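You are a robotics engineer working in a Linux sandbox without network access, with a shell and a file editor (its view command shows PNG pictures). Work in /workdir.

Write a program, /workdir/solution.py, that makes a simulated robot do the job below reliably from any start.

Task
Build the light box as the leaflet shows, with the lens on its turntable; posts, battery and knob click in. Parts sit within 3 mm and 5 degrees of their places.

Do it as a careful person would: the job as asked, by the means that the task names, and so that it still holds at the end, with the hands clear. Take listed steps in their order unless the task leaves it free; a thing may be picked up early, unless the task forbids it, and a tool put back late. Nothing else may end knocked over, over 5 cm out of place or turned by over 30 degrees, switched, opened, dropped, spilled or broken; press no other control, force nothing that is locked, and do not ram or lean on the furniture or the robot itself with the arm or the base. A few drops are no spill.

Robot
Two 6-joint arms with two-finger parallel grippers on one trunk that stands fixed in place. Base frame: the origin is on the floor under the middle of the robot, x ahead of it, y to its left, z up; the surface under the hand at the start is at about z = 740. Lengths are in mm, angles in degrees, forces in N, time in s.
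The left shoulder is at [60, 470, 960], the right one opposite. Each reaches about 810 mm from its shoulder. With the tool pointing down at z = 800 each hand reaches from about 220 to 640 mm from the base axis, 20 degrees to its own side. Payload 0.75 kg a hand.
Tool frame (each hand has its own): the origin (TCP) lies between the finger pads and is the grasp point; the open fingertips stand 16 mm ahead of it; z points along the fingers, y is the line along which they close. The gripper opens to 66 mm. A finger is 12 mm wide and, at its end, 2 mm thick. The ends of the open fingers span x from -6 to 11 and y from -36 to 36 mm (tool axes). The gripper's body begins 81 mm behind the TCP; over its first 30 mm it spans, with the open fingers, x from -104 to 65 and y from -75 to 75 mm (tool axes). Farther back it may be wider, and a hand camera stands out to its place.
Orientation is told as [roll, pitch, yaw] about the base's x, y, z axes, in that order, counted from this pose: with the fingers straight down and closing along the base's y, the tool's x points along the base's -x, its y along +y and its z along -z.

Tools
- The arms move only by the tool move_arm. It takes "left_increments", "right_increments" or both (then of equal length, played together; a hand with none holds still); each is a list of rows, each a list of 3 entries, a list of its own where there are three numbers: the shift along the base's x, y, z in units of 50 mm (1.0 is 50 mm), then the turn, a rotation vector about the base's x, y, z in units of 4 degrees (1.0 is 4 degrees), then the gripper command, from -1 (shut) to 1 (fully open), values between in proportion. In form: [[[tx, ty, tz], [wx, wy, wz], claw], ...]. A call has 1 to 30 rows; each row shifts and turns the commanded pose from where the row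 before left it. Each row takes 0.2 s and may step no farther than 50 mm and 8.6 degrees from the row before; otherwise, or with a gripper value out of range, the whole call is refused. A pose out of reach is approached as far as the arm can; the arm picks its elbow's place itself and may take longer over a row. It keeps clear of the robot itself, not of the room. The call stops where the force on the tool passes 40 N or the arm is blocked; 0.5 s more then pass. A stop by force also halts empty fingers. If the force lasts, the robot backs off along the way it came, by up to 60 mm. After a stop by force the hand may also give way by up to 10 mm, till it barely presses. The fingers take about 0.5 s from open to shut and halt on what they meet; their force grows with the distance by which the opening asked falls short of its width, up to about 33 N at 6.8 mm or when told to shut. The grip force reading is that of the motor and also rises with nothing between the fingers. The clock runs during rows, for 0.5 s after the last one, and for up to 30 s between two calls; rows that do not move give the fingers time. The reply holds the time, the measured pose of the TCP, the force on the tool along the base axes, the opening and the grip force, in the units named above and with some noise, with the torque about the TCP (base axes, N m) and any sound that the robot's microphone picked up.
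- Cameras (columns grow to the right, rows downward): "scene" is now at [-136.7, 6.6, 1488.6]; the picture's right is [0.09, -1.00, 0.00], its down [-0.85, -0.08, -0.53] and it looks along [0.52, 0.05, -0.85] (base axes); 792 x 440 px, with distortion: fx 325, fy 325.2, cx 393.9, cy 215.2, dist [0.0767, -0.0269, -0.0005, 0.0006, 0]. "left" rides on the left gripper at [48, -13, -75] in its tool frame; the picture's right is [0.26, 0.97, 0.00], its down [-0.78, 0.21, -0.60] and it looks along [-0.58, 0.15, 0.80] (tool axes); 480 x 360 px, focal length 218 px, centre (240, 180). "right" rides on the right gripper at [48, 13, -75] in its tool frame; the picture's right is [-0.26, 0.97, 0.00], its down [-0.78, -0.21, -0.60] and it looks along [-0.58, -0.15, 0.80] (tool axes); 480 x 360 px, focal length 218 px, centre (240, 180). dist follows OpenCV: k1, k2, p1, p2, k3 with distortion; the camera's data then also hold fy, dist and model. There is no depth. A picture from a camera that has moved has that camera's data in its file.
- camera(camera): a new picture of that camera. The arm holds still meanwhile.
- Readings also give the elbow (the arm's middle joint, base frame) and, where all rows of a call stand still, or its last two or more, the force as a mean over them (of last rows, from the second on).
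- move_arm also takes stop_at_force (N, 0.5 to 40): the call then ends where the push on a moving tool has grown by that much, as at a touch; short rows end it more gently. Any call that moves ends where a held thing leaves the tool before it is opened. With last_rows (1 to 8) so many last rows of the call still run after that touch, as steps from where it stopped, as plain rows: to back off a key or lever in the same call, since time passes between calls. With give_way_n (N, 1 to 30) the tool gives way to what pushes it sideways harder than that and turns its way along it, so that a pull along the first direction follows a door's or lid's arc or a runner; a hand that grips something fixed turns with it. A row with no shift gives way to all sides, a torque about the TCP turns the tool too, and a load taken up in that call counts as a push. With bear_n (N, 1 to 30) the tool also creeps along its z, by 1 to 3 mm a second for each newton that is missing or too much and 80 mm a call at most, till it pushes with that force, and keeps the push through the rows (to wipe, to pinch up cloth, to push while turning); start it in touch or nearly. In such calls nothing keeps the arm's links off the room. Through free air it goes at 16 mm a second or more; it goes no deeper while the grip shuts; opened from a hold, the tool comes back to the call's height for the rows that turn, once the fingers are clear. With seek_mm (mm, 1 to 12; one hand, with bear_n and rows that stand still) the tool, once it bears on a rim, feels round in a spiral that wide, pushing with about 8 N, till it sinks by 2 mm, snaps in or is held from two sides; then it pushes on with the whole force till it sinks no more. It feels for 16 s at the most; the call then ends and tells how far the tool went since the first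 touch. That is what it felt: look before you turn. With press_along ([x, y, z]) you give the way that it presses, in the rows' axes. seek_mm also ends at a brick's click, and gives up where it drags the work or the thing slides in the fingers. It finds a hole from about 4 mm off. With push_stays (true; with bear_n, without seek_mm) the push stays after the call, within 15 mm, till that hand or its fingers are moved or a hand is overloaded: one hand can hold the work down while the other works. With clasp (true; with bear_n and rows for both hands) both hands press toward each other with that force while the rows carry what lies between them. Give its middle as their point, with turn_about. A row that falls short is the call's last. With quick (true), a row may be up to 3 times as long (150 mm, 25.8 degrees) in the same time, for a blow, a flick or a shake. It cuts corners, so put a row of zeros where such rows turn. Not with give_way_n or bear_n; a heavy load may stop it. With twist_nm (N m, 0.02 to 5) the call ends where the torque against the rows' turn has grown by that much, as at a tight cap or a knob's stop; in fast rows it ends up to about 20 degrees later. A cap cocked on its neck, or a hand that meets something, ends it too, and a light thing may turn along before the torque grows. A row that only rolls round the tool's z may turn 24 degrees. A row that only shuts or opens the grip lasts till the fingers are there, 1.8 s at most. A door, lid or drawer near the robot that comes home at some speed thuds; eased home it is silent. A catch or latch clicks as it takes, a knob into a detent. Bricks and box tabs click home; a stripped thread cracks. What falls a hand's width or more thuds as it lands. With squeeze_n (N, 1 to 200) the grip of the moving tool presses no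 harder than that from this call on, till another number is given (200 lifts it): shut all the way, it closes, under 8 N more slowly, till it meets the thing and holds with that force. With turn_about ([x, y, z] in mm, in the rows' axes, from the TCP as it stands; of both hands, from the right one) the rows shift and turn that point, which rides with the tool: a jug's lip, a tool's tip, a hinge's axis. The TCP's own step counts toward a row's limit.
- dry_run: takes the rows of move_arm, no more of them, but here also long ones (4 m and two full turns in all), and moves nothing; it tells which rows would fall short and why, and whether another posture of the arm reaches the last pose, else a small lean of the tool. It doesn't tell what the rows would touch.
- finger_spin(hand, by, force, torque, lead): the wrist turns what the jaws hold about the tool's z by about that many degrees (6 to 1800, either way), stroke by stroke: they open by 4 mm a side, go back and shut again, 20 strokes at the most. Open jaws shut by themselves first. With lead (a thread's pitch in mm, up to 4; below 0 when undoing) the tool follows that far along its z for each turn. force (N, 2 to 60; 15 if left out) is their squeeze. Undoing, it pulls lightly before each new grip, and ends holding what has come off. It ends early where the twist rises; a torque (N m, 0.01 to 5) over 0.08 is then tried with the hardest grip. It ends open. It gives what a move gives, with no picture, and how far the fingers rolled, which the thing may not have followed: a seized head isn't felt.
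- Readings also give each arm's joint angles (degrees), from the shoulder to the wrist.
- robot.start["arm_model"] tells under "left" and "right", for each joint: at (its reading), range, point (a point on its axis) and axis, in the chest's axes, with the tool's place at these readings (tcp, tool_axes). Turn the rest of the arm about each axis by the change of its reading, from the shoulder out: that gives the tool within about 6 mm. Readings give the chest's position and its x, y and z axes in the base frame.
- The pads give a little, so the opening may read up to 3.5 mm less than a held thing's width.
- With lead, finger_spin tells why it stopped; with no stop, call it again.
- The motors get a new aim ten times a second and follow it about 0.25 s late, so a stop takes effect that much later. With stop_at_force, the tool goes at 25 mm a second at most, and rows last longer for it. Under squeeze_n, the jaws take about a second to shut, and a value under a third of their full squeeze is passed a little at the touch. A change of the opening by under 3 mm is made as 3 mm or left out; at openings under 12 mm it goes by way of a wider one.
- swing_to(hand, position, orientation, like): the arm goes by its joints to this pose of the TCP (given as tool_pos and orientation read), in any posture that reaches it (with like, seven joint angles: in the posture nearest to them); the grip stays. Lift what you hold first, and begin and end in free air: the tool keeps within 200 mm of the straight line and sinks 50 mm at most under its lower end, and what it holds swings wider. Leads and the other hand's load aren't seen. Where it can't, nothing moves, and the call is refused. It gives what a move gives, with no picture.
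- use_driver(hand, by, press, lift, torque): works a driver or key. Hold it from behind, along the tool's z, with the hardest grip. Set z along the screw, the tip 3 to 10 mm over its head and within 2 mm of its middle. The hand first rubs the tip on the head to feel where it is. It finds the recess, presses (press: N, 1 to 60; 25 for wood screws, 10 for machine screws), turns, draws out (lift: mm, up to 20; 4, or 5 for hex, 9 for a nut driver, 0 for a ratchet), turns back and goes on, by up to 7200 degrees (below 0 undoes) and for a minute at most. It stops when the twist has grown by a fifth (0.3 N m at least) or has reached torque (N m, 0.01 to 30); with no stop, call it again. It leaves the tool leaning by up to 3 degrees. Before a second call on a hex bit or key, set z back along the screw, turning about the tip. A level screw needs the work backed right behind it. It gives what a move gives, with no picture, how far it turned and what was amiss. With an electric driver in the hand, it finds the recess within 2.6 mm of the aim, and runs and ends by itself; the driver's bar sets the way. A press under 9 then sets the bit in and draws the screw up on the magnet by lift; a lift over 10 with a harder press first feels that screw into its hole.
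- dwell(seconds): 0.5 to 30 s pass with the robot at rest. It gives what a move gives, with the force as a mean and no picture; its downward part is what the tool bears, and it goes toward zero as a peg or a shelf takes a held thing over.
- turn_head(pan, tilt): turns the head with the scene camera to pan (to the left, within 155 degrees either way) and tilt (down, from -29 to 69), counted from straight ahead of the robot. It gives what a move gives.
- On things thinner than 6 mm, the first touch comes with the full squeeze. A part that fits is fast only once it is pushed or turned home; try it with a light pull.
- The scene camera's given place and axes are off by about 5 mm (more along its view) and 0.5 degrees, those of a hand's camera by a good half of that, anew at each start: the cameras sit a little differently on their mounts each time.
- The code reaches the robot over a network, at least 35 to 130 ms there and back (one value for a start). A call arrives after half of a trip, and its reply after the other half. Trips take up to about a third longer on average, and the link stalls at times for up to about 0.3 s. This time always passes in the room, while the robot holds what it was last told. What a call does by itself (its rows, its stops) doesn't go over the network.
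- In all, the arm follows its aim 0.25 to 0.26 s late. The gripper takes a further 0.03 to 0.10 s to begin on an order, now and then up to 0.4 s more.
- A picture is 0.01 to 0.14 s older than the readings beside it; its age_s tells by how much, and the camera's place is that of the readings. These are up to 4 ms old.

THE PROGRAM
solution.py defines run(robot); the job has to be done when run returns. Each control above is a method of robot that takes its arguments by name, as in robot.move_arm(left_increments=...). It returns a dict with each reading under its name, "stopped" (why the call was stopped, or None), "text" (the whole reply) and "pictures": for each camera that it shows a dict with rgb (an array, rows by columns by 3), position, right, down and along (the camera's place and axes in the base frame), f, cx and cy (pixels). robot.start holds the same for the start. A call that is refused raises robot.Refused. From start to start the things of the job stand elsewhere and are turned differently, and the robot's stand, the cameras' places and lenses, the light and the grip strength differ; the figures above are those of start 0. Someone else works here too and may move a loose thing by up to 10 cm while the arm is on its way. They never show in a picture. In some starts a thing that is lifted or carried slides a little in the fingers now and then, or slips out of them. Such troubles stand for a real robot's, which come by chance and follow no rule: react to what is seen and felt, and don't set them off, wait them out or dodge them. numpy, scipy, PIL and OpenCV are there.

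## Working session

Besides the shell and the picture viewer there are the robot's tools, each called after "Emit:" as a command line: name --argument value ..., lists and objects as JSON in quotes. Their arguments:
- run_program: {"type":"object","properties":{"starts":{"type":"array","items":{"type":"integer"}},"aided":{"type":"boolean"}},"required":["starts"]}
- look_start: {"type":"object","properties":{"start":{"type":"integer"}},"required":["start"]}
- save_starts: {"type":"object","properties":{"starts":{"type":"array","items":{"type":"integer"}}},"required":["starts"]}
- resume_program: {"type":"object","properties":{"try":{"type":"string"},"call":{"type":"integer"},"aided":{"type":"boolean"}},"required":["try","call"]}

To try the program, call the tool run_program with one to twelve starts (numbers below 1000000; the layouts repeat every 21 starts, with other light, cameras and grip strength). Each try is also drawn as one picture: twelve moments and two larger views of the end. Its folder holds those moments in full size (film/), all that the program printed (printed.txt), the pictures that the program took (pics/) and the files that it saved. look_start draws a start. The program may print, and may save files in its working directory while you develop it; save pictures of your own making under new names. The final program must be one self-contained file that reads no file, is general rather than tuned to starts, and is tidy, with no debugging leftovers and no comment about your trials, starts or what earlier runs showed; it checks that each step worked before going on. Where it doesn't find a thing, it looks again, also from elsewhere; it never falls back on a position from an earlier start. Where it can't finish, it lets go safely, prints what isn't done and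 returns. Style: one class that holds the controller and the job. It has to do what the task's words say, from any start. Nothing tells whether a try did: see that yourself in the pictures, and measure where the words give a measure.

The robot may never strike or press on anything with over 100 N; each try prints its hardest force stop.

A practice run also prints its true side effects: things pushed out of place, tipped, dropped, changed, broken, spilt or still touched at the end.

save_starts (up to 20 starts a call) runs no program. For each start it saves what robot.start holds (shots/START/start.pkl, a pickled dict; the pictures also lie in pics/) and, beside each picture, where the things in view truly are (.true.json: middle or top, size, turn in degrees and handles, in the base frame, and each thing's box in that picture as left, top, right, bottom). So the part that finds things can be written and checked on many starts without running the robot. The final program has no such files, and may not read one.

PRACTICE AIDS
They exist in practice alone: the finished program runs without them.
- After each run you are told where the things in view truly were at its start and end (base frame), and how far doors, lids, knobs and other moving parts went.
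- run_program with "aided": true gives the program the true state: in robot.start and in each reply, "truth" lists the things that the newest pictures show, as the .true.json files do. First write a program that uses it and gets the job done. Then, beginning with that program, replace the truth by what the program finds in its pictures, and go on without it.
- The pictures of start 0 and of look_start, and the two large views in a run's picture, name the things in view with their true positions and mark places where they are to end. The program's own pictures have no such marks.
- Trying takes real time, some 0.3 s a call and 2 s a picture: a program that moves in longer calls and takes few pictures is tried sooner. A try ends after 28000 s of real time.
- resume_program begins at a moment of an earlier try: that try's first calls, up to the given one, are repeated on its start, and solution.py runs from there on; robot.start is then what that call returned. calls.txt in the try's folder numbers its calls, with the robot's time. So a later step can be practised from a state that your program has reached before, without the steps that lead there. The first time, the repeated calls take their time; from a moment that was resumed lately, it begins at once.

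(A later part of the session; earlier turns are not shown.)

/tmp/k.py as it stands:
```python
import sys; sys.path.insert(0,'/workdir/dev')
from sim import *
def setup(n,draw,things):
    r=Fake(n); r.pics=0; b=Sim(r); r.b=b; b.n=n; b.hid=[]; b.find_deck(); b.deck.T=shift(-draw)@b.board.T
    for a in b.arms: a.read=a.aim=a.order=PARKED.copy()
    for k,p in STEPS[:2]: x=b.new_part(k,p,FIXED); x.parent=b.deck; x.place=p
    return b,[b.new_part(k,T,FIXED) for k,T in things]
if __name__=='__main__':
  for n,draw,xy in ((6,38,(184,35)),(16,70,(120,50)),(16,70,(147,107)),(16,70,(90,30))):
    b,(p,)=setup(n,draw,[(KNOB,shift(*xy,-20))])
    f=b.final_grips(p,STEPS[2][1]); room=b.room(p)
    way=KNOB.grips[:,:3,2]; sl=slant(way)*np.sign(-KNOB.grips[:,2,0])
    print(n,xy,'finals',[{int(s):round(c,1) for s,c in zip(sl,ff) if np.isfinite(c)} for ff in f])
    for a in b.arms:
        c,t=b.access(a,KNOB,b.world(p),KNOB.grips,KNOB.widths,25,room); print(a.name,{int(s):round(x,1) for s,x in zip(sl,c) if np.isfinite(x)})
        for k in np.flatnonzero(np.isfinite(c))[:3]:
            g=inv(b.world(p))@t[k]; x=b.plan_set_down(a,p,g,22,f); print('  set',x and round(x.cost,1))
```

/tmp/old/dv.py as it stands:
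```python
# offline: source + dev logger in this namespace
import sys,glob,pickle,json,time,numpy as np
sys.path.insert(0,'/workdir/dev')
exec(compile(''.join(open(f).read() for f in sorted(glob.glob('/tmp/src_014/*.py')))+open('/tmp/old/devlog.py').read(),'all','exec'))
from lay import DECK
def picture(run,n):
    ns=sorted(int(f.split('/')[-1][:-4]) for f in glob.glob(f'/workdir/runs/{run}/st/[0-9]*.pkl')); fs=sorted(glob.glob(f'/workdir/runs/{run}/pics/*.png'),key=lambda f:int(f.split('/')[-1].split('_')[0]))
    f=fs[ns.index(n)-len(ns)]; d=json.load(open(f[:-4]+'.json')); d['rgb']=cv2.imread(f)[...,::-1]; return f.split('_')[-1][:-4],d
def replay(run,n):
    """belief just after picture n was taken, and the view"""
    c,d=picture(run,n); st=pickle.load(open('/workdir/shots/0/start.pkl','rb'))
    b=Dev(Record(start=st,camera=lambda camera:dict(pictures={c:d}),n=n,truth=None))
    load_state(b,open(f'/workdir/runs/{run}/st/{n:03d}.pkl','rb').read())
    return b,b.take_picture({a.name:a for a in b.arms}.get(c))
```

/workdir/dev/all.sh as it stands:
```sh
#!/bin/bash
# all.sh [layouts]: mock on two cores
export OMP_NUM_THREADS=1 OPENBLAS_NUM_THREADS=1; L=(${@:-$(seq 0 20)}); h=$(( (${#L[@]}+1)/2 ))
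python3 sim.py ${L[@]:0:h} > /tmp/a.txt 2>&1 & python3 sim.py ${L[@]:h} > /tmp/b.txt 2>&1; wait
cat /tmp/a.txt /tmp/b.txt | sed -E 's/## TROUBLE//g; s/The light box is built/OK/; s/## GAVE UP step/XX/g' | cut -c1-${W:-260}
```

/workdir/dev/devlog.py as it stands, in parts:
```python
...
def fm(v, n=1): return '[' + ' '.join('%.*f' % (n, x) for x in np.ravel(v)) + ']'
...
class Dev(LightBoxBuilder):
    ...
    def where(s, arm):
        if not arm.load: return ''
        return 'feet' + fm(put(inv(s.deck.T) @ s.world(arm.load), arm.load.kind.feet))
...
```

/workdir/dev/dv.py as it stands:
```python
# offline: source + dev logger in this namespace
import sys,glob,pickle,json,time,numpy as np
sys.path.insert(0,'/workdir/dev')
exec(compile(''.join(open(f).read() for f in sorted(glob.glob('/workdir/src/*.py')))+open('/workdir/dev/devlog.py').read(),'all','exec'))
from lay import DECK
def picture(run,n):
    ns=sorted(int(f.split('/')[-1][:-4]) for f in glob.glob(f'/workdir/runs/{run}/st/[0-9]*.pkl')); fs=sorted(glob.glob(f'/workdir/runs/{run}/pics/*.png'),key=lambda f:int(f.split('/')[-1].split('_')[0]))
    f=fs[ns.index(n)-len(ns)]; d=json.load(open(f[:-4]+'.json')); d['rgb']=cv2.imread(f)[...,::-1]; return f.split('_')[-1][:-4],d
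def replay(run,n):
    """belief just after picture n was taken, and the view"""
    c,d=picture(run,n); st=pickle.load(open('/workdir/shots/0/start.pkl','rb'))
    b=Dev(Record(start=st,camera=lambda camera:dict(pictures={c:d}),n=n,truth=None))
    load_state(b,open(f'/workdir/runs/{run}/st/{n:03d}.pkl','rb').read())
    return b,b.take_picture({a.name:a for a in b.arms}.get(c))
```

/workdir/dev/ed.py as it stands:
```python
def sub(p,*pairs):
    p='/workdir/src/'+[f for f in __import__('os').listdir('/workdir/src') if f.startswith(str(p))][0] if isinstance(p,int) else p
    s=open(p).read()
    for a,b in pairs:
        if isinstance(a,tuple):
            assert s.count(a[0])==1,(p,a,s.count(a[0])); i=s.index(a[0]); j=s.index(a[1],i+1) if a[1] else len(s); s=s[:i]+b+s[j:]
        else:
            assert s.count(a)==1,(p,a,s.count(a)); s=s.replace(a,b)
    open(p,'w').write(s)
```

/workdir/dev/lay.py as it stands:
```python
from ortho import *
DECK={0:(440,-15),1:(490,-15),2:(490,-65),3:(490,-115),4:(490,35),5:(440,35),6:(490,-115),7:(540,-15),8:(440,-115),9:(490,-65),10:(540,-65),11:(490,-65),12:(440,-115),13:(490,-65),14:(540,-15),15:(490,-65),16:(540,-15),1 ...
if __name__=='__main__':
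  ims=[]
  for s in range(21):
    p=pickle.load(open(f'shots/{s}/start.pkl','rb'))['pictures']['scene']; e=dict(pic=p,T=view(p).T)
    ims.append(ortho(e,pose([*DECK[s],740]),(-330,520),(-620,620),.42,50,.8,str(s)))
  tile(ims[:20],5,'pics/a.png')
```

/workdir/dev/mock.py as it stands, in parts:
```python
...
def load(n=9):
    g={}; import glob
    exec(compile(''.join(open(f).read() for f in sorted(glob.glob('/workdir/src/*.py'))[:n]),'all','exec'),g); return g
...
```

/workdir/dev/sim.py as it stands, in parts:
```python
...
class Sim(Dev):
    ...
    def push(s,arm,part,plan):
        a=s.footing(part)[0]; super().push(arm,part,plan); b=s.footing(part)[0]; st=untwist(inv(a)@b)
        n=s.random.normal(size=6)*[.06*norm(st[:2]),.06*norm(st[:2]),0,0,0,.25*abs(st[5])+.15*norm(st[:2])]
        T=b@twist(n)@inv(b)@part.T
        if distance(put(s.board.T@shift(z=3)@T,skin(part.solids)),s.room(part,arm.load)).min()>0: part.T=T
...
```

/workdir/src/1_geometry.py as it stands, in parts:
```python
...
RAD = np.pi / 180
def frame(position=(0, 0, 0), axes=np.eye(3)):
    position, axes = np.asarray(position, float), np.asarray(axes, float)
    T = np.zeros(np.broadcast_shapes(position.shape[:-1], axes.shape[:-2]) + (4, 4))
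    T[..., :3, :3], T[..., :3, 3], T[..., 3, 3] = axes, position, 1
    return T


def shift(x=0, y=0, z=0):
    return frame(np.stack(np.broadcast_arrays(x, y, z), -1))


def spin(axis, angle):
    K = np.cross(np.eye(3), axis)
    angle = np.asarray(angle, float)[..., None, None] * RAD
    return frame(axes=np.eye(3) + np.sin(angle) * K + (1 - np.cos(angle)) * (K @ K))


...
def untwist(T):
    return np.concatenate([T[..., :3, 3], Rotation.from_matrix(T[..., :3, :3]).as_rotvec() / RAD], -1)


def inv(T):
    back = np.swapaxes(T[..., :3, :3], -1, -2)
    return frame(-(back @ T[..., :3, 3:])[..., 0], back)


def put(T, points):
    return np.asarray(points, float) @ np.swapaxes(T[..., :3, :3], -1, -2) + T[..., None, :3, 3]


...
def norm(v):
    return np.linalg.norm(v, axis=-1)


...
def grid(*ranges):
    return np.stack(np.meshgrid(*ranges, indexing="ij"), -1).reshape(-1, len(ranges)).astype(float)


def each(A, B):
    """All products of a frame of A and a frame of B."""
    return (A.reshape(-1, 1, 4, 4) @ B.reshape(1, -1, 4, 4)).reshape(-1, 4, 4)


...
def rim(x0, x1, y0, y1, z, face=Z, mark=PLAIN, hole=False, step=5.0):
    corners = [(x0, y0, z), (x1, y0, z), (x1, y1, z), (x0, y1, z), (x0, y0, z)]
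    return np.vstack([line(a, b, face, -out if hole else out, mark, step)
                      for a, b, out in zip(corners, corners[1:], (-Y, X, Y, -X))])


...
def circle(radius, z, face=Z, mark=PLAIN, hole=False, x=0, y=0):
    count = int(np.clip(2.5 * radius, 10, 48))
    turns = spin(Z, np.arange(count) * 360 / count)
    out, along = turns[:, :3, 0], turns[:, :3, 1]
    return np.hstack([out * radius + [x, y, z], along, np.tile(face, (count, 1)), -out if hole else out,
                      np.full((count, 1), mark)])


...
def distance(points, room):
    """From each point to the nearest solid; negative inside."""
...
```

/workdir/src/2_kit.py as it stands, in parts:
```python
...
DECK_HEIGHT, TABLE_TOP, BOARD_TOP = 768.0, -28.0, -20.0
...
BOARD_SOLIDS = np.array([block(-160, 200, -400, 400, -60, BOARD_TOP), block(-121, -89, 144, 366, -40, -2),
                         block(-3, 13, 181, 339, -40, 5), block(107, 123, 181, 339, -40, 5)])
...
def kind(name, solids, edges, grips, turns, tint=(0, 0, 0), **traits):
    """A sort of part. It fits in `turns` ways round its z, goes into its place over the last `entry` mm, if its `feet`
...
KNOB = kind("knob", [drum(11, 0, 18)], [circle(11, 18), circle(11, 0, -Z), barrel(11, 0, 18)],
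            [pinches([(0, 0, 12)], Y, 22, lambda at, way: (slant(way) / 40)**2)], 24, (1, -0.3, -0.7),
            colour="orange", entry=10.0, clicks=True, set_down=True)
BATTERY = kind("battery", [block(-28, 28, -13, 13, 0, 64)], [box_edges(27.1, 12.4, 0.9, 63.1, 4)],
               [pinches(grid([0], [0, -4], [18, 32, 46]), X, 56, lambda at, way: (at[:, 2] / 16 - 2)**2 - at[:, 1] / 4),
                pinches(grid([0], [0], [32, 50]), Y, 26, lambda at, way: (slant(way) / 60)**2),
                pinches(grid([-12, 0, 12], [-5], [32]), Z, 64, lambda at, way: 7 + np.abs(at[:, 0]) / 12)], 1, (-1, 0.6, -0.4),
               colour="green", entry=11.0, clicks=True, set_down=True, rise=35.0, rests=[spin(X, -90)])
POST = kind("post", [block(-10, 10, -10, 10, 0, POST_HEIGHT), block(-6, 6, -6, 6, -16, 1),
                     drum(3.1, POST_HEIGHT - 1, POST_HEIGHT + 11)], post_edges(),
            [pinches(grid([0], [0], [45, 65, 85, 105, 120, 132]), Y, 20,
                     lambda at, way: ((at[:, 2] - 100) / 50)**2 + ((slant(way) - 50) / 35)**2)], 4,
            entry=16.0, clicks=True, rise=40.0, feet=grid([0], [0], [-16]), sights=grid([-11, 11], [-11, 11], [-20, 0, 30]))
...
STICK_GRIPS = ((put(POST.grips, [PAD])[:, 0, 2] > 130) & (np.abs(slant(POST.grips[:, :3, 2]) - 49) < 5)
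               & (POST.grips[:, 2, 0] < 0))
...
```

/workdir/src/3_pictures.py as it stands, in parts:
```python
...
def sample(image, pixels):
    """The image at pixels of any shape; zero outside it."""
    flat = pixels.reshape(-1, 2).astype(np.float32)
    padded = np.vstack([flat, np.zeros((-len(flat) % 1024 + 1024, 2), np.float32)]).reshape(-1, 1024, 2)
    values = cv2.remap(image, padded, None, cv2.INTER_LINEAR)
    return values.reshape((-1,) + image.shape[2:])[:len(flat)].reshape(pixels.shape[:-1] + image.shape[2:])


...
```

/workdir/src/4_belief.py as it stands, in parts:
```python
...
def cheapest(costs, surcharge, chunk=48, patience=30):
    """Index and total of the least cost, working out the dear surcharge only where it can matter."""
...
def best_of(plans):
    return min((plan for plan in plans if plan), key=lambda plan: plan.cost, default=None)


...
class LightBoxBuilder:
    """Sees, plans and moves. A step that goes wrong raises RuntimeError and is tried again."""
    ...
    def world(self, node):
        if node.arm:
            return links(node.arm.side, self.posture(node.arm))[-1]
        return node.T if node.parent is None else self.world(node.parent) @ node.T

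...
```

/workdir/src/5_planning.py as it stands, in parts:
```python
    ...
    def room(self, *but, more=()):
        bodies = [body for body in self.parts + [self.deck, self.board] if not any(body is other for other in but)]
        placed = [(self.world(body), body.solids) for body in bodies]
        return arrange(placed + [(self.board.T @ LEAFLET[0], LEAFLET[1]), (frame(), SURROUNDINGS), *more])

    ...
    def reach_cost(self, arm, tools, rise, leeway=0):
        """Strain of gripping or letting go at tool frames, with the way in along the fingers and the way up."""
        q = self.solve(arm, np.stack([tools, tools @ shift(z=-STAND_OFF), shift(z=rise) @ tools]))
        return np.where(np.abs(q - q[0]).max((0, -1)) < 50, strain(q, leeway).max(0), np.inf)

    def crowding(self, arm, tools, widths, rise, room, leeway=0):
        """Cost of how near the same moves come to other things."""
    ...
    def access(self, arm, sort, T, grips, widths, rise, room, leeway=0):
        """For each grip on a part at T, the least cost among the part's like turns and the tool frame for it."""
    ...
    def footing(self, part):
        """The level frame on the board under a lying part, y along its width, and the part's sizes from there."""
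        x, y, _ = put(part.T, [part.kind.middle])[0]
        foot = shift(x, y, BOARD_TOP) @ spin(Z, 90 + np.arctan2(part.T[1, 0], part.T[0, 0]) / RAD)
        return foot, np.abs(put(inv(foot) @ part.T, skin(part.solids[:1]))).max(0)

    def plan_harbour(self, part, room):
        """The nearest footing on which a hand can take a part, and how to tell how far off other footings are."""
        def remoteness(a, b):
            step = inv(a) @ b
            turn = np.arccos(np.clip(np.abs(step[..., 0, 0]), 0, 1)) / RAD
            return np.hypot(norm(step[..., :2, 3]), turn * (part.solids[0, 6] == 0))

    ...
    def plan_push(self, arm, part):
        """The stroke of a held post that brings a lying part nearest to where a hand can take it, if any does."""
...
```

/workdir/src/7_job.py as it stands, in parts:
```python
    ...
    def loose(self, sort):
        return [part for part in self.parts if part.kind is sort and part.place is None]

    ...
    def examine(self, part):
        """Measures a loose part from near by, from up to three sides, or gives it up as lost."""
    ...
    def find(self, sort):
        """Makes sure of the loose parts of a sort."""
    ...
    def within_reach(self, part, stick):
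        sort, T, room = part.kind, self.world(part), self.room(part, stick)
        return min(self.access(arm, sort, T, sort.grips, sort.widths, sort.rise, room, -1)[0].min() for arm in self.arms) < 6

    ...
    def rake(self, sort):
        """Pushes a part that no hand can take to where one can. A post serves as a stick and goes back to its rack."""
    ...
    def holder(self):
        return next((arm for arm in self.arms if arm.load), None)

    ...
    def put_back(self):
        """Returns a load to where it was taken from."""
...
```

```bash
cd /workdir/dev; python3 -c "
import pickle; s=pickle.load(open('/workdir/shots/0/start.pkl','rb')); m=s['arm_model']['right']; print(str(m)[:1200])"; grep -n "LOWEST\|HIGHEST" ../src/*.py | cut -c1-150
```

```text
{'at': [52.19, 17.08, 0.0, 75.29, 0.0, 88.49, 51.96], 'range': [[-175.0, 175.0], [-104.0, 70.0], [0.0, 0.0], [2.0, 178.0], [-175.0, 175.0], [-105.0, 126.0], [-175.0, 175.0]], 'point': [[60.0, -470.0, -48.1], [60.0, -470.0, 0.0], [60.0, -470.0, 0.0], [148.9, -355.4, 269.3], [271.4, -197.5, 261.0], [332.7, -118.6, 256.8], [331.7, -119.8, 152.1]], 'axis': [[0.0, 0.0, 1.0], [-0.79, 0.6131, 0.0], [0.0, 0.0, 0.0], [-0.79, 0.6131, 0.0], [0.6125, 0.7894, -0.0415], [-0.79, 0.6131, 0.0], [-0.0093, -0.012, -0.9999]], 'slides': [False, False, False, False, False, False, False], 'tcp': [330.9, -121.0, 57.1], 'tool_axes': [[-1.0, -0.0031, 0.0085], [-0.0032, 0.9999, -0.0119], [-0.0085, -0.012, -0.9999]]}
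../src/1_geometry.py:94:LOWEST_JOINTS = np.array([-60, -90, 25, -168, 13, -168])
../src/1_geometry.py:95:HIGHEST_JOINTS = np.array([150, 66, 160, 168, 116, 168])
../src/4_belief.py:13:    allowed = ((q > LOWEST_JOINTS - leeway) & (q < HIGHEST_JOINTS + leeway)).all(-1)
```

```bash
cd /workdir/dev; python3 - <<'E'
from ed import sub
sub(2,("[:, :3, 2]) - 49) < 5)","[:, :3, 2]) - 52.5) < 3)"))
sub(5,("    def plan_harbour(self, part, room):","    def room_at_rest(self, part, stick):\n        \"\"\"What will stand round a part once the stick is back in its rack.\"\"\"\n        return self.room(part, stick, more=[(self.board.T @ stick.origin, stick.solids)])\n\n    def plan_harbour(self, part, room):"),
("self.plan_harbour(part, room)\n        if","self.plan_harbour(part, self.room_at_rest(part, stick))\n        if"))
sub(7,("self.world(part), self.room(part, stick)","self.world(part), self.room_at_rest(part, stick)"),
("""        for stroke in range(16):
            self.find(sort)
            part = self.loose(sort)[0]
            plan = None if stroke and self.within_reach(part, arm.load) else self.plan_push(arm, part)
            if plan is None:
                break
            self.push(arm, part, plan)
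        self.put_back()
""","""        strokes = 0
        while strokes < 16 and (plan := self.plan_push(arm, part)):
            self.push(arm, part, plan)
            self.examine(part)
            strokes += 1
            if not self.loose(sort):  # the other hand can't see there
                self.parts.append(part)
                break
            part = self.loose(sort)[0]
            if self.within_reach(part, arm.load):
                break
        self.put_back()
        if not strokes:
            raise RuntimeError(f"the {sort.name} can't be pushed any nearer")
"""),
("""    def rake(self, sort):""","""    def rake(self, part):"""),
("""        arm = self.arms[int(self.world(self.loose(sort)[0])[1, 3] < -10)]
""","""        sort, arm = part.kind, self.arms[int(put(self.world(part), [part.kind.middle])[0, 1] < 0)]
"""),
("self.rake(sort)","self.rake(parts[0])"))
E
time STOP=4 W=200 ./all.sh 0 1 2 4 6 7 8 9 10 13 14 15 16 18 19
```

```text
0 t315 calls136 pics54 cpu18 |0 1r |1 0r |2 2r |3 R 1*l 8S 4r  MEASURED battery [0.0 3.5 0.0
1 t375 calls164 pics65 cpu22 |0 1l |1~~ 0r |2 R 1**l 8S 2r |3 8S 4r  MEASURED battery [0.0 3.5 0.0
2 t509 calls215 pics82 cpu30 |0 1r |1~~ 0r |2 R 1***l R 0*r 3r |3 R 0*r 8S 3r  MEASURED battery [0.0 3.5 0.0
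4 t337 calls145 pics58 cpu16 |0 1l |1~~ 1r |2 4l |3 R 1*l 8S 4r  MEASURED battery [0.0 3.5 0.0
6 t418 calls183 pics73 cpu20 |0 1r |1~~ 0r |2 R 0*r 6r |3 R 1***l 8S 3r  MEASURED battery [0.0 3.5 0.0
7 t387 calls167 pics66 cpu17 |0 1r |1~~~ 1r |2 R 1**l 8S 2r |3 14S 4r  MEASURED battery [0.0 3.5 0.0
8 t309 calls136 pics57 cpu14 |0 0r |1 0r |2 R 1**l 4r |3 14S 4r  MEASURED battery [0.0 3.5 0.0
9 t488 calls249 pics90 cpu27 |0 1r |1~~ 0r |2 R 1*l 8S 2r |3 R 1*l R 1l  the battery can't be pushed any nearer |3 R 1l  the battery can't be pushed any nearer |3 R 1l  the battery can't be pushed any
10 t333 calls147 pics59 cpu17 |0 1r |1~~~ 0r |2 R 1*l 8S 2r |3 3r  MEASURED battery [0.0 3.5 0.0
13 t363 calls157 pics63 cpu18 |0 1r |1~~ 0r |2 R 1*l 6r |3 R 1*l 11r  MEASURED battery [0.0 3.5 0.0
14 t447 calls235 pics90 cpu23 |0 1r |1~~~ 0r |2 R 1*l R 1l  the knob can't be pushed any nearer |2 R 1l  the knob can't be pushed any nearer |2 R 1l  the knob can't be pushed any nearer |2 R 1l  the k
15 t340 calls149 pics61 cpu17 |0 1r |1~~ 0r |2 R 1**l 4r |3 13S 4r  MEASURED battery [0.0 3.5 0.0
16 t448 calls201 pics78 cpu21 |0 1r |1~~~ 0r |2 R 1**l 8S 2r |3 R 3**r 8S 3r  MEASURED battery [0.0 3.5 0.0
18 t398 calls170 pics66 cpu20 |0 1r |1 0r |2 R 0*r 3r |3 R 1**l 8S 4r  MEASURED battery [0.0 3.5 0.0
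19 t430 calls186 pics71 cpu20 |0 2r |1~~~ 0r |2 R 1*l 8S 2r |3 R 0**r 3r  MEASURED battery [0.0 3.5 0.0
real	2m46.029s
user	4m43.727s
sys	0m13.159s
```

```bash
cd /workdir/dev; for n in 0 1 2 4 6 7 8 9 13 14 15 16 18 19; do echo L$n; grep "push\|expected" /tmp/sim$n.txt | grep -v TROUBLE | grep -v Trouble | cut -c12-140 | paste - - | sed 's/  */ /g; s/> push//; s/\t//'; done
```

```text
L0
  left battery at [162 139 -2] stick [189 187] [125 153] expected [154 120 15]
L1
  left knob at [123 164 -49] stick [145 178] [110 155] expected [95 146 -49]
  left knob at [96 145 -57] stick [84 168] [101 133] expected [109 118 -57]
L2
  left knob at [155 113 -72] stick [172 132] [106 59] expected [95 46 -72]
  left knob at [92 53 -80] stick [84 78] [98 32] expected [103 16 -80]
  left knob at [99 15 -72] stick [112 39] [99 15] expected [92 -0 -72]
  right knob at [92 -0 -69] stick [86 26] [95 -15] expected [99 -31 -69]
  right battery at [154 17 -18] stick [157 68] [117 32] expected [145 -2 15]
L4
  left battery at [151 1 10] stick [141 -50] [120 -17] expected [147 16 -14]
L6
  right knob at [184 35 -64] stick [206 49] [181 33] expected [166 23 -64]
  left battery at [64 150 82] stick [16 163] [111 149] expected [144 127 56]
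  left battery at [140 132 -87] stick [158 186] [141 107] expected [114 70 71]
  left battery at [122 72 70] stick [87 120] [112 98] expected [134 57 60]
L7
  left knob at [164 166 -66] stick [184 182] [107 120] expected [94 109 -66]
  left knob at [97 102 -49] stick [122 96] [96 102] expected [79 105 -49]
L8
  left knob at [193 224 -26] stick [210 244] [145 169] expected [134 156 -26]
  left knob at [127 159 -34] stick [151 171] [124 158] expected [109 150 -34]
L9
  left knob at [179 256 27] stick [181 230] [173 329] expected [172 346 27]
  left battery at [76 150 -1] stick [23 141] [43 128] expected [84 149 9]
L13
  left knob at [70 154 -77] stick [96 156] [36 151] expected [19 149 -77]
  left battery at [164 102 -87] stick [190 157] [157 63] expected [122 32 62]
L14
  left knob at [83 137 -22] stick [86 163] [81 121] expected [79 104 -22]
  left battery at [150 105 -7] stick [163 153] [126 61] expected [125 21 10]
  left battery at [118 14 3] stick [138 64] [92 -3] expected [99 -42 18]
L15
  left knob at [135 146 -90] stick [142 172] [116 76] expected [112 60 -90]
  left knob at [113 49 -83] stick [100 71] [115 45] expected [123 31 -83]
L16
  left knob at [147 107 -58] stick [165 126] [130 89] expected [118 76 -58]
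  left knob at [116 79 -62] stick [140 68] [99 87] expected [83 94 -62]
  right battery at [157 -117 -90] stick [206 -147] [156 -153] expected [136 -111 57]
  right battery at [136 -110 62] stick [179 -132] [159 -127] expected [126 -106 58]
L18
  right knob at [140 -6 75] stick [130 18] [138 -1] expected [145 -17 75]
  left battery at [166 140 73] stick [192 187] [210 108] expected [159 112 28]
  left battery at [159 112 29] stick [167 60] [146 77] expected [155 120 16]
L19
  left knob at [177 286 -90] stick [180 260] [169 344] expected [167 360 -90]
  right battery at [163 -147 -24] stick [181 -102] [159 -110] expected [158 -151 -16]
  right battery at [159 -152 -18] stick [211 -164] [199 -154] expected [155 -150 -15]
```

```bash
cd /workdir/dev; python3 - <<'E'
from ed import sub
sub(5,
(("""        plans = []
        for arm in self.arms:
            costs = np.repeat(remoteness""","            plans += [] if best is None else [Record(cost=cost, foot"),
'''        near, plans = frame(grid([-5, 5], [-5, 5], [0])), []

        def surcharge(k):
            around = each(near, tools[k])
            costs = self.reach_cost(arm, around, rise) + self.crowding(arm, around, np.full(len(around), 2 * size[1]), rise, room)
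            return costs.reshape(len(near), -1).max(0)

        for arm in self.arms:
            costs = np.repeat(remoteness(foot, feet), 4) / 25 + np.where(self.reach_cost(arm, tools, rise, -1) < 9, 0, np.inf)
            best, cost = cheapest(costs, surcharge, 64, 80)
'''),
("        foot, size = self.footing(part)\n        choices","        (foot, size), rise = self.footing(part), part.kind.rise\n        choices"))
E
cat > /tmp/k3.py <<'E'
from k import *
import dv
def held(b,a):
    p=b.parts[0]; p.origin=p.T; p.parent=a.tool; p.T=inv(POST.grips[STICK_GRIPS][0]); a.load=p; a.gap=20; a.width=20
def lying(x,y,yaw): return shift(x,y,-7)@spin(Z,yaw-90)@BATTERY.rests[0]@frame(-BATTERY.middle)
if __name__=='__main__':
    b,(p,)=setup(9,34,[(BATTERY,lying(84,149,9))]); a=b.arms[0]; held(b,a)
    oc=dv.cheapest
    def ch(c,s,*x):
        t=time.time(); r=oc(c,s,*x); print('cheapest',np.isfinite(c).sum(),np.round(np.sort(c)[:1],1),r,'%.1fs'%(time.time()-t))
        L=sys._getframe(1).f_locals
        if 'feet' in L and 'gains' not in L and r[0] is not None: print(fm(untwist(L['feet'][r[0]//4]),0))
        if 'gains' in L: g=L['gains']; print('gains',np.sort(g)[::-1][:8].round(1), (g>5).sum())
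        return r
    import sim; sim.LightBoxBuilder.plan_push.__globals__['cheapest']=ch
    print(b.plan_push(a,p))
E
PYTHONPATH=$PYTHONPATH:/tmp OMP_NUM_THREADS=1 python3 /tmp/k3.py 2>&1 | cut -c1-200
```

```text
cheapest 62 [1.8] (np.int64(8691), np.float64(10.547476098768158)) 0.0s
[170 360 -20 0 0 -75]
cheapest 4350 [4.5] (np.int64(3905), np.float64(6.495556956724238)) 0.1s
[125 15 -20 0 0 30]
cheapest 46 [-1.2] (np.int64(9282), np.float64(0.09719639027554816)) 0.0s
gains [6.2 6.1 5.9 5.8 5.6 5.5 5.3 5.1] 9
namespace(start=array([[ -0.26,  -0.97,   0.  , -41.39],
       [  0.  ,  -0.  ,  -1.  ,  -8.  ],
       [  0.97,  -0.26,   0.  , -15.69],
       [  0.  ,   0.  ,   0.  ,   1.  ]]), end=array([[ -0.26,  -0.97,   0.  , -32.39],
       [  0.  ,  -0.  ,  -1.  ,  -8.  ],
       [  0.97,  -0.26,   0.  ,  -0.11],
       [  0.  ,   0.  ,   0.  ,   1.  ]]), outcome=array([[ 1.  ,  0.  ,  0.03,  4.32],
       [-0.  ,  1.  , -0.  ,  0.  ],
       [-0.03, -0.  ,  1.  ,  6.76],
       [ 0.  ,  0.  ,  0.  ,  1.  ]]))
```

```bash
cd /workdir/dev; python3 - <<'E'
from ed import sub
sub(1,("from scipy.optimize","from scipy.ndimage import grey_erosion\nfrom scipy.optimize"))
sub(5,
(("    def plan_harbour(self, part, room):","        (foot, size), rise"),
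'''    def remoteness(self, part, foot, room):
        """A function that tells how far, round the things on the board, and turned, footings of a part lie from one."""
        corner, cell = np.array([-100, -420]), 5
        cells = grid(np.arange(70), np.arange(170)).reshape(70, 170, 2) * cell + corner
        gaps = distance(put(self.board.T, np.dstack([cells, np.full((70, 170), BOARD_TOP + 45)])), raised(room, 40))
        toll = 2 * np.maximum(self.footing(part)[1][:2].min() + 3 - gaps, 0)
        ways = 10 * np.maximum(norm(cells - foot[:2, 3]), cell) - 9 * cell
        steps = cell * norm(grid(np.arange(-2, 3), np.arange(-2, 3))).reshape(5, 5)
        for _ in range(80):
            ways = np.minimum(ways, grey_erosion(ways, structure=-steps) + toll)

        def remoteness(feet):
            turn = np.arccos(np.clip(np.abs(feet[..., :3, 0] @ foot[:3, 0]), 0, 1)) / RAD
            way = sample(ways.T.astype(np.float32) - 1e4, (feet[..., :2, 3] - corner) / cell) + 1e4
            return np.hypot(way, turn * (part.solids[0, 6] == 0))

        return remoteness

    def plan_harbour(self, part, room):
        """The nearest footing on which a hand can take a part, with some latitude."""
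'''.replace("gaps = distance(put(self.board.T, np.dstack([cells, np.full((70, 170), BOARD_TOP + 45)])), raised(room, 40))","gaps = distance(put(self.board.T, np.dstack([cells, np.full((70, 170), -3)])), self.room(part, self.holder().load, low=False))")),
("np.repeat(remoteness(foot, feet), 4) / 25","np.repeat(remoteness, 4) / 25"),
("        near, plans = frame(","        remoteness = self.remoteness(part, foot)(feet)\n        near, plans = frame("),
("""        goal = best_of(plans)
        return goal and (lambda feet: remoteness(feet, goal.foot))
""","        return best_of(plans)\n"),
("""        remoteness = self.plan_harbour(part, self.room_at_rest(part, stick))
        if remoteness is None:
            return None
""","""        harbour = self.plan_harbour(part, self.room_at_rest(part, stick))
        if harbour is None:
            return None
        remoteness = self.remoteness(part, harbour.foot)
"""),
("def remoteness(self, part, foot, room):","def remoteness(self, part, foot):"),
("""        gaps = distance(put(self.board.T, np.dstack([cells, np.full((70, 170), -3)])), self.room(part, self.holder().load, low=False))
""","""        taken = distance(put(self.board.T, np.dstack([cells, np.full((70, 170), BOARD_TOP + 10)])), self.room(part)) < 0
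        gaps = cell * (cv2.distanceTransform(np.uint8(~taken), cv2.DIST_L2, 5) - 0.5)
"""))
E
PYTHONPATH=$PYTHONPATH:/tmp OMP_NUM_THREADS=1 python3 /tmp/k3.py 2>&1 | cut -c1-200 | head -7; STOP=4 W=200 ./all.sh 0 1 2 4 6 7 8 9 10 13 14 15 16 18 19;  for n in 0 2 6 7 9 13 14 16 18 19; do echo L$n; grep "push\|expected" /tmp/sim$n.txt | grep -v TROUBLE | grep -v Trouble | cut -c12-140 | paste - - | sed 's/  */ /g; s/> push//; s/\t//'; done
```

```text
cheapest 62 [1.9] (np.int64(8691), np.float64(12.845058710975355)) 0.1s
[170 360 -20 0 0 -75]
cheapest 4350 [4.8] (np.int64(3905), np.float64(6.807212243989258)) 0.1s
[125 15 -20 0 0 30]
cheapest 110 [-1.5] (np.int64(8946), np.float64(-0.29643904261341114)) 0.0s
gains [7.6 7.4 7.4 6.5 6.4 6.1 5.9 5.5] 20
namespace(start=array([[ -0.13,  -0.99,   0.  ,   4.82],
0 t307 calls134 pics54 cpu15 |0 1r |1 0r |2 2r |3 R 1*l 8S 4r  MEASURED battery [0.0 3.5 0.0
1 t403 calls167 pics65 cpu21 |0 1l |1~~ 0r |2 R 1**l 8S 2r |3 8S 4r  MEASURED battery [0.0 3.5 0.0
2 t563 calls231 pics88 cpu35 |0 1r |1~~ 0r |2 R 1***l R 0*r 3r |3 R 0***r 8S 3r  MEASURED battery [0.0 3.5 0.0
4 t336 calls144 pics58 cpu15 |0 1l |1~~ 1r |2 4l |3 R 1*l 8S 4r  MEASURED battery [0.0 3.5 0.0
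6 t428 calls184 pics73 cpu22 |0 1r |1~~ 0r |2 R 0*r 4r |3 R 1***l 8S 3r  MEASURED battery [0.0 3.5 0.0
7 t449 calls199 pics75 cpu21 |0 1r |1~~~ 1r |2 R 1**l R 1*l 8S 2r |3 14S 4r  MEASURED battery [0.0 3.5 0.0
8 t306 calls136 pics57 cpu15 |0 0r |1 0r |2 R 1**l 4r |3 14S 4r  MEASURED battery [0.0 3.5 0.0
9 t486 calls249 pics90 cpu28 |0 1r |1~~ 0r |2 R 1*l 8S 2r |3 R 1*l R 1l  the battery can't be pushed any nearer |3 R 1l  the battery can't be pushed any nearer |3 R 1l  the battery can't be pushed any
10 t333 calls147 pics59 cpu15 |0 1r |1~~~ 0r |2 R 1*l 8S 2r |3 3r  MEASURED battery [0.0 3.5 0.0
13 t416 calls179 pics70 cpu20 |0 1r |1~~ 0r |2 R 1**l 6r |3 R 1*l 8S 4r  MEASURED battery [0.0 3.5 0.0
14 t727 calls386 pics137 cpu50 |0 1r |1~~~ 0r |2 R 1**l R 3*r R 3r  the knob can't be pushed any nearer |2 R 3r  the knob can't be pushed any nearer |2 R 3r  the knob can't be pushed any nearer |2 R 3
15 t338 calls148 pics61 cpu16 |0 1r |1~~ 0r |2 R 1**l 4r |3 13S 4r  MEASURED battery [0.0 3.5 0.0
16 t463 calls208 pics80 cpu26 |0 1r |1~~~ 0r |2 R 1**l R 3*r 3r |3 R 3*r 8S 3r  MEASURED battery [0.0 3.5 0.0
18 t396 calls169 pics66 cpu20 |0 1r |1 0r |2 R 0*r 3r |3 R 1**l 8S 4r  MEASURED battery [0.0 3.5 0.0
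19 t425 calls180 pics68 cpu19 |0 2r |1~~~ 0r |2 R 1*l 8S 2r |3 R 0*r 3r  MEASURED battery [0.0 3.5 0.0
L0
  left battery at [162 139 -2] stick [178 187] [136 158] expected [155 122 15]
L2
  left knob at [155 113 -72] stick [172 132] [106 59] expected [95 46 -72]
  left knob at [92 53 -80] stick [84 78] [98 32] expected [103 16 -80]
  left knob at [99 15 -72] stick [112 39] [99 15] expected [92 -0 -72]
  right knob at [92 -0 -69] stick [86 26] [95 -15] expected [99 -31 -69]
  right battery at [154 17 -18] stick [158 67] [128 22] expected [146 -15 14]
  right battery at [147 -15 -4] stick [200 -14] [178 6] expected [137 -11 10]
  right battery at [138 -11 3] stick [112 37] [107 13] expected [140 -19 14]
L6
  right knob at [184 35 -64] stick [206 49] [168 25] expected [154 15 -64]
  left battery at [64 150 82] stick [16 163] [111 149] expected [144 127 56]
  left battery at [146 131 57] stick [163 183] [134 94] expected [124 51 65]
  left battery at [125 52 71] stick [87 90] [114 85] expected [135 45 58]
L7
  left knob at [164 166 -66] stick [161 140] [172 239] expected [173 256 -66]
  left knob at [176 248 -49] stick [177 222] [172 321] expected [171 338 -49]
  left knob at [165 331 -30] stick [168 305] [163 344] expected [161 361 -30]
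L9
  left knob at [179 256 27] stick [181 230] [173 329] expected [172 346 27]
  left battery at [76 150 -1] stick [23 141] [43 128] expected [84 149 9]
L13
  left knob at [70 154 -77] stick [58 177] [104 90] expected [112 75 -77]
  left knob at [105 82 -65] stick [88 102] [136 44] expected [147 31 -65]
  left battery at [164 102 -87] stick [190 157] [157 63] expected [122 32 62]
L14
  left knob at [83 137 -22] stick [83 163] [84 64] expected [84 47 -22]
  left knob at [76 49 -30] stick [83 74] [66 11] expected [61 -6 -30]
  right knob at [59 -11 -18] stick [57 15] [63 -57] expected [64 -74 -18]
  left battery at [150 105 -7] stick [163 153] [126 61] expected [125 21 10]
  left battery at [131 15 20] stick [148 73] [90 3] expected [130 -16 38]
  left battery at [131 -15 55] stick [131 48] [115 26] expected [131 -23 58]
  right battery at [132 -23 58] stick [101 20] [149 -48] expected [169 -86 47]
L16
  left knob at [147 107 -58] stick [159 130] [113 43] expected [105 28 -58]
  left knob at [100 34 -66] stick [112 57] [72 -17] expected [64 -32 -66]
  right knob at [66 -32 -61] stick [60 -6] [73 -59] expected [77 -75 -61]
  right battery at [157 -117 -90] stick [206 -147] [153 -154] expected [135 -111 54]
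L18
  right knob at [140 -6 75] stick [130 18] [138 -1] expected [145 -17 75]
  left battery at [166 140 73] stick [204 184] [201 103] expected [151 111 21]
  left battery at [152 111 22] stick [148 57] [140 76] expected [152 120 15]
L19
  left knob at [177 286 -90] stick [180 260] [169 344] expected [167 360 -90]
  right battery at [163 -147 -24] stick [211 -170] [183 -148] expected [141 -135 -16]
```

```bash
cd /workdir/dev; python3 - <<'E'
from ed import sub
sub(5,
(("        around = circle(size[0], 6)","        stops = (gains"),
'''        gaps = distance(put(self.board.T @ feet, contour(size, part.solids[0, 6], 6)), room).min(-1)
        gaps = np.minimum(gaps, (BOARD_SOLIDS[0, 3:5] - np.abs(feet[..., :2, 3] - BOARD_SOLIDS[0, :2])).min(-1) - 14)
        brushes = np.maximum(np.minimum(gaps[:, :1], 5) - np.minimum.accumulate(gaps, 1), 0)
        gains = remoteness(foot) - remoteness(feet) - brushes**2 / 3 - 100 * (backs == 91)[:, None]
'''),
("put(self.board.T @ feet, rim(-size[0], size[0], -size[1], size[1], 15, step=15)[:, :3])","put(self.board.T @ feet, contour(size, part.solids[0, 6], 15))"),
("        remoteness = self.remoteness(part, foot)(feet)\n","        remoteness = self.remoteness(part, foot)(feet)\n        remoteness[remoteness < 14] = np.inf\n"))
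sub(2,("def pushed(half,",'''def contour(size, is_round, height):
    """Points round a block or a drum of some half sizes."""
    if is_round:
        return circle(size[0], height)[::2, :3]
    square = grid(*[np.linspace(-1, 1, 7)] * 2, [1])
    return square[np.abs(square[:, :2]).max(1) == 1] * [size[0], size[1], height]


def pushed(half,'''))
E
PYTHONPATH=$PYTHONPATH:/tmp OMP_NUM_THREADS=1 python3 /tmp/k3.py 2>&1 | cut -c1-200 | head -6; STOP=4 W=200 ./all.sh 6 9 14 16;  for n in 6 9 14; do echo L$n; grep "push\|expected" /tmp/sim$n.txt | grep -v TROUBLE | grep -v Trouble | cut -c12-140 | paste - - | sed 's/  */ /g; s/> push//; s/\t//'; done
```

```text
cheapest 35 [1.9] (None, inf) 0.0s
cheapest 4208 [5.5] (np.int64(4733), np.float64(7.433268226246989)) 0.1s
[140 0 -20 0 0 30]
cheapest 661 [-13.8] (np.int64(9054), np.float64(-10.127399033588254)) 0.0s
gains [69.2 68.2 65.7 65.2 65.  63.4 61.6 60.7] 147
namespace(start=array([[  0.99,  -0.13,   0.  , -38.35],
6 t414 calls182 pics73 cpu20 |0 1r |1~~ 0r |2 R 0*r 4r |3 R 1***l 8S 3r  MEASURED battery [0.0 3.5 0.0
9 t432 calls184 pics70 cpu22 |0 1r |1~~ 0r |2 R 1*l 8S 2r |3 R 1**l 5r  MEASURED battery [0.0 3.5 0.0
14 t726 calls386 pics137 cpu50 |0 1r |1~~~ 0r |2 R 1**l R 3*r R 3r  the knob can't be pushed any nearer |2 R 3r  the knob can't be pushed any nearer |2 R 3r  the knob can't be pushed any nearer |2 R 3
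16 t463 calls208 pics80 cpu24 |0 1r |1~~~ 0r |2 R 1**l R 3*r 3r |3 R 3*r 8S 3r  MEASURED battery [0.0 3.5 0.0
L6
  right knob at [184 35 -64] stick [206 49] [168 25] expected [154 15 -64]
  left battery at [64 150 82] stick [16 163] [111 149] expected [144 127 56]
  left battery at [146 131 57] stick [163 183] [134 94] expected [124 51 65]
  left battery at [135 50 74] stick [96 93] [123 89] expected [143 44 61]
L9
  left knob at [179 256 27] stick [181 230] [173 329] expected [172 346 27]
  left battery at [76 150 -1] stick [24 167] [114 127] expected [160 120 9]
  left battery at [164 121 16] stick [165 175] [153 77] expected [160 32 26]
L14
  left knob at [83 137 -22] stick [83 163] [84 64] expected [84 47 -22]
  left knob at [76 49 -30] stick [83 74] [65 8] expected [61 -9 -30]
  right knob at [58 -14 -17] stick [56 11] [62 -57] expected [64 -74 -17]
  left battery at [150 105 -7] stick [163 153] [126 61] expected [125 21 10]
  left battery at [131 15 20] stick [148 73] [90 3] expected [130 -16 38]
  left battery at [131 -15 55] stick [131 48] [115 26] expected [131 -23 58]
  right battery at [132 -23 58] stick [101 20] [149 -48] expected [169 -86 47]
```

```bash
cd /workdir/dev; python3 - <<'E'
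from ed import sub
sub(5,
("        toll = 2 * np.maximum(self.footing(part)[1][:2].min() + 3 - gaps, 0)\n","        toll = np.interp(gaps - self.footing(part)[1][:2].min(), [-30, 0, 25], [80, 12, 0])\n"),
("    def plan_harbour(self, part, room):","    def plan_harbour(self, part, room, least):"),
('"""The nearest footing on which a hand can take a part, with some latitude."""','"""The nearest footing, at least so far off, on and round which a hand can take a part."""'),
("remoteness[remoteness < 14]","remoteness[remoteness < least]"),
("    def plan_push(self, arm, part):","    def plan_push(self, arm, part, least):"),
("self.room_at_rest(part, stick))\n        if harbour","self.room_at_rest(part, stick), least)\n        if harbour"))
sub(7,("""        while strokes < 16 and (plan := self.plan_push(arm, part)):
""","""        while strokes < 16 and (plan := next(filter(None, (self.plan_push(arm, part, way) for way in (14, 50, 100))), None)):
"""))
E
W=230 ./all.sh
```

```text
0 t825 calls389 pics168 cpu37 |0 1r |1 0r |2 2r |3 R 1*l 8S 4r |4 1r |5 1l |6 1l |7 1l |8 4l |9 7Hr |10 1l |11 7r |12 2r |13 3r |14 2r  OK.
1 t925 calls421 pics179 cpu41 |0 1l |1~~ 0r |2 R 1**l 8S 2r |3 8S 4r |4 1r |5 1l |6 1l |7 1l |8 6l |9 6Hr |10 1l |11 7r |12 2r |13 4r |14 2r  OK.
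2 t1109 calls547 pics224 cpu76 |0 1r |1~~ 0r |2 R 1***l R 0*r R 0r  the knob can't be pushed any nearer |2 R 0r  the knob can't be pushed any nearer |2 R 0r  the knob can't be pushed any nearer |2 R 0r  the knob can't be pushed an
3 t771 calls373 pics166 cpu33 |0 1r |1~~ 0r |2 3r |3 8S 3r |4 1r |5 1r |6 1l |7 1l |8 7Hr |9 7Hr |10 2l |11 3r |12 2r |13 2r |14 2r  OK.
4 t877 calls399 pics172 cpu35 |0 1l |1~~ 1r |2 4l |3 R 1*l 8S 4r |4 2r |5 1l |6 1l |7 1l |8 4l |9 6l |10 0l |11 9Hl |12 2r |13 5r |14 3r  OK.
5 t751 calls343 pics155 cpu30 |0 1r |1 1r |2 3l |3 3r |4 1r |5 1l |6 1l |7 1l |8 3l |9 6l |10 0l |11 10Hl |12 2r |13 5r |14 2r  OK.
6 t954 calls443 pics190 cpu41 |0 1r |1~~ 0r |2 R 0*r 4r |3 R 1***l 9S 3r |4 1r |5 1r |6 1l |7 1l |8 7Hr |9 7Hr |10 2l |11 3r |12 2r |13 2r |14 2r  OK.
7 t996 calls461 pics191 cpu35 |0 1r |1~~~ 1r |2 R 1**l R 1*l 8S 2r |3 14S 4r |4 1r |5 1l |6 1l |7 1l |8 6l |9 7Hr |10 1l |11 8r |12 2r |13 7r |14 2r~  OK.
8 t861 calls416 pics178 cpu27 |0 0r |1 0r |2 R 1**l 7S 2r |3 14S 4r |4 1r |5 1r |6 1r |7 1l |8 7Hr |9 7Hr |10 2l |11 3r |12 2r |13 2r |14 2r  OK.
9 t965 calls438 pics184 cpu34 |0 1r |1~~ 0r |2 R 1*l 8S 2r |3 R 1**l 5r |4 1r |5 1l |6 1l |7 1l |8 7l |9 6Hr |10 1l |11 6r |12 2r |13 2r |14 2r  OK.
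10 t892 calls419 pics178 cpu29 |0 1r |1~~~ 0r |2 R 1*l 8S 2r |3 3r |4 1r |5 1l |6 1l |7 1l |8 8Hr |9 6Hr |10 2l |11 7r |12 2r |13 4r |14 2r~  OK.
11 t776 calls363 pics163 cpu32 |0 1r |1~~ 0r |2 3r |3 8S 3r |4 1r |5 1l |6 1l |7 1l |8 7l |9 7Hr |10 1l |11 6r |12 2r |13 3r |14 2r  OK.
12 t728 calls352 pics158 cpu28 |0 0r |1 0r |2 2r |3 3r |4 1r |5 1r |6 1r |7 1l |8 7Hr |9 7Hr |10 2l |11 3r |12 3r |13 2r |14 2r  OK.
13 t921 calls421 pics180 cpu38 |0 1r |1~~ 0r |2 R 1**l 6r |3 R 1*l 5r |4 1r |5 1l |6 1l |7 1l |8 7l |9 6Hr |10 1l |11 6r |12 2r |13 3r |14 2r  OK.
14 t1044 calls476 pics201 cpu54 |0 1r |1~~~ 0r |2 R 1**l R 3***r 3r |3 R 1**l 3r |4 1r |5 1l |6 1l |7 1l |8 6l |9 6Hr |10 1l |11 8r |12 2r |13 7r |14 2r~  OK.
15 t876 calls401 pics175 cpu37 |0 1r |1~~ 0r |2 R 1**l 4r |3 13S 4r |4 1r |5 1l |6 1l |7 1l |8 7l |9 7Hr |10 1l |11 6r |12 2r |13 3r |14 2r  OK.
16 t1024 calls467 pics196 cpu48 |0 1r |1~~~ 0r |2 R 1**l R 3*r 4r |3 R 3*r 8S 3r |4 1r |5 1l |6 1l |7 1l |8 6l |9 6Hr |10 1l |11 8r |12 2r |13 4r |14 2r~  OK.
17 t745 calls356 pics159 cpu31 |0 0r |1 0r |2 4r |3 7S 4r |4 1r |5 1r |6 1r |7 1l |8 4r |9 7Hr |10 5l |11 2r |12 2r |13 2r |14 2r  OK.
18 t929 calls427 pics180 cpu39 |0 1r |1 0r |2 R 0*r 3r |3 R 1**l 8S 4r |4 1r |5 1l |6 1l |7 1l |8 4l |9 7Hr |10 1l |11 7r |12 2r |13 3r |14 2r  OK.
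19 t998 calls458 pics190 cpu35 |0 2r |1~~~ 0r |2 R 1*l 8S 2r |3 R 0**r 3r |4 1r |5 1l |6 1l |7 1l |8 9Hr |9 6Hr |10 2l |11 7r |12 2r |13 4r |14 2r~  OK.
20 t785 calls359 pics159 cpu20 |0 1r |1~~ 0r |2 3r |3 3r |4 1r |5 1r |6 1r |7 1l |8 6r |9 7Hr |10 6l |11 2r |12 3r |13 2r |14 2r  OK.
```

```bash
cd /workdir/dev; for n in 2 14; do echo L$n; grep "push\|expected" /tmp/sim$n.txt | grep -v TROUBLE | grep -v Trouble | cut -c12-140 | paste - - | sed 's/  */ /g; s/> push//; s/\t//'; done; cat > /tmp/k4.py <<'E'
from k3 import *
import matplotlib; matplotlib.use('Agg')
E
cat > /tmp/k4.py <<'E'
from k3 import *
for n,draw,bat in ((2,34,(154,17,-18)),(14,64,(150,105,-7))):
  b,(p,)=setup(n,draw,[(BATTERY,lying(*bat))]); room=b.room()
  xs=np.arange(50,181,10); print('   ',''.join('%3d'%(x//10) for x in xs))
  for y in range(140,-121,-20):
    row=''
    for x in xs:
        c=[b.access(a,KNOB,b.board.T@shift(x,y,-20),KNOB.grips,KNOB.widths,25,room)[0].min() for a in b.arms]
        row+='  .' if min(c)==np.inf else ' %s%d'%('LR'[np.argmin(c)],min(min(c),9))
    print('%4d'%y+row)
E
PYTHONPATH=$PYTHONPATH:/tmp OMP_NUM_THREADS=1 python3 /tmp/k4.py
```

```text
L2
  left knob at [155 113 -72] stick [170 134] [114 53] expected [104 39 -72]
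  left knob at [101 46 -80] stick [110 71] [95 29] expected [89 13 -80]
  left knob at [88 15 -85] stick [96 41] [90 20] expected [84 4 -85]
  right knob at [84 4 -85] stick [86 31] [84 -8] expected [83 -25 -85]
  right battery at [154 17 -18] stick [158 67] [128 22] expected [146 -15 14]
  right battery at [147 -14 4] stick [200 -12] [180 6] expected [139 -11 15]
L14
  left knob at [83 137 -22] stick [83 163] [84 64] expected [84 47 -22]
  left knob at [76 49 -30] stick [83 74] [65 8] expected [61 -9 -30]
  right knob at [58 -14 -17] stick [56 11] [61 -45] expected [63 -62 -17]
  right knob at [62 -64 -8] stick [58 -38] [61 -59] expected [63 -76 -8]
  right knob at [63 -75 -6] stick [59 -48] [67 -99] expected [70 -115 -6]
  left battery at [150 105 -7] stick [163 153] [126 61] expected [125 21 10]
  left battery at [123 19 7] stick [149 71] [88 -7] expected [105 -42 25]
      5  6  7  8  9 10 11 12 13 14 15 16 17 18
 140  .  .  .  .  .  .  .  .  .  .  .  .  .  .
 120  .  .  .  .  .  .  .  .  .  .  .  .  .  .
 100  .  .  .  .  .  .  .  .  .  .  .  .  .  .
  80  .  .  .  .  .  .  .  .  .  .  .  .  .  .
  60  .  .  .  .  .  .  .  .  .  .  .  .  .  .
  40  .  .  .  .  .  .  .  .  .  .  .  .  .  .
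  20  .  .  .  .  .  .  .  .  .  .  .  .  .  .
   0  .  .  .  .  .  . R1  .  .  .  .  .  .  .
 -20  .  .  .  .  . R1 R1 R1 R1  .  .  .  .  .
 -40  .  .  .  .  . R1 R1 R1 R1 R1 R1 R1 R1 R3
 -60  .  .  .  . R2 R1 R1 R1 R1 R1 R1 R1 R1 R1
 -80  .  .  .  . R2 R1 R1 R1 R1 R1 R1 R1 R1 R1
-100  .  .  .  . R1 R1 R1 R1 R1 R1 R1 R1 R1 R1
-120  .  . R1 R1 R1 R1 R1 R1 R1 R1 R1 R1 R1 R1
      5  6  7  8  9 10 11 12 13 14 15 16 17 18
 140  .  .  .  .  .  .  .  .  .  .  .  .  .  .
 120  . L3 L1  .  .  .  .  .  .  .  .  .  .  .
 100  .  . L2 L2  .  .  .  .  .  .  .  .  .  .
  80  .  .  . L1  .  .  .  .  .  .  .  .  .  .
  60  .  .  . L2  .  .  .  .  .  .  .  .  .  .
  40  .  .  .  .  .  .  .  .  .  .  .  .  .  .
  20  .  .  .  .  .  .  .  .  .  .  .  .  .  .
   0  .  .  .  .  .  .  .  .  .  .  .  .  .  .
 -20  .  .  .  . R3  .  .  .  .  .  .  .  .  .
 -40  .  .  . R2 R1 R3  .  .  .  .  .  .  .  .
 -60  .  . R2 R1 R1 R1 R1 R4  .  .  .  .  .  .
 -80  .  . R1 R1 R1 R1 R1 R2 R4  .  .  .  .  .
-100  . R1 R1 R1 R1 R1 R1 R1 R1 R3  .  .  .  .
-120 R2 R1 R1 R1 R1 R1 R1 R1 R1 R1 R2 R5  .  .
```

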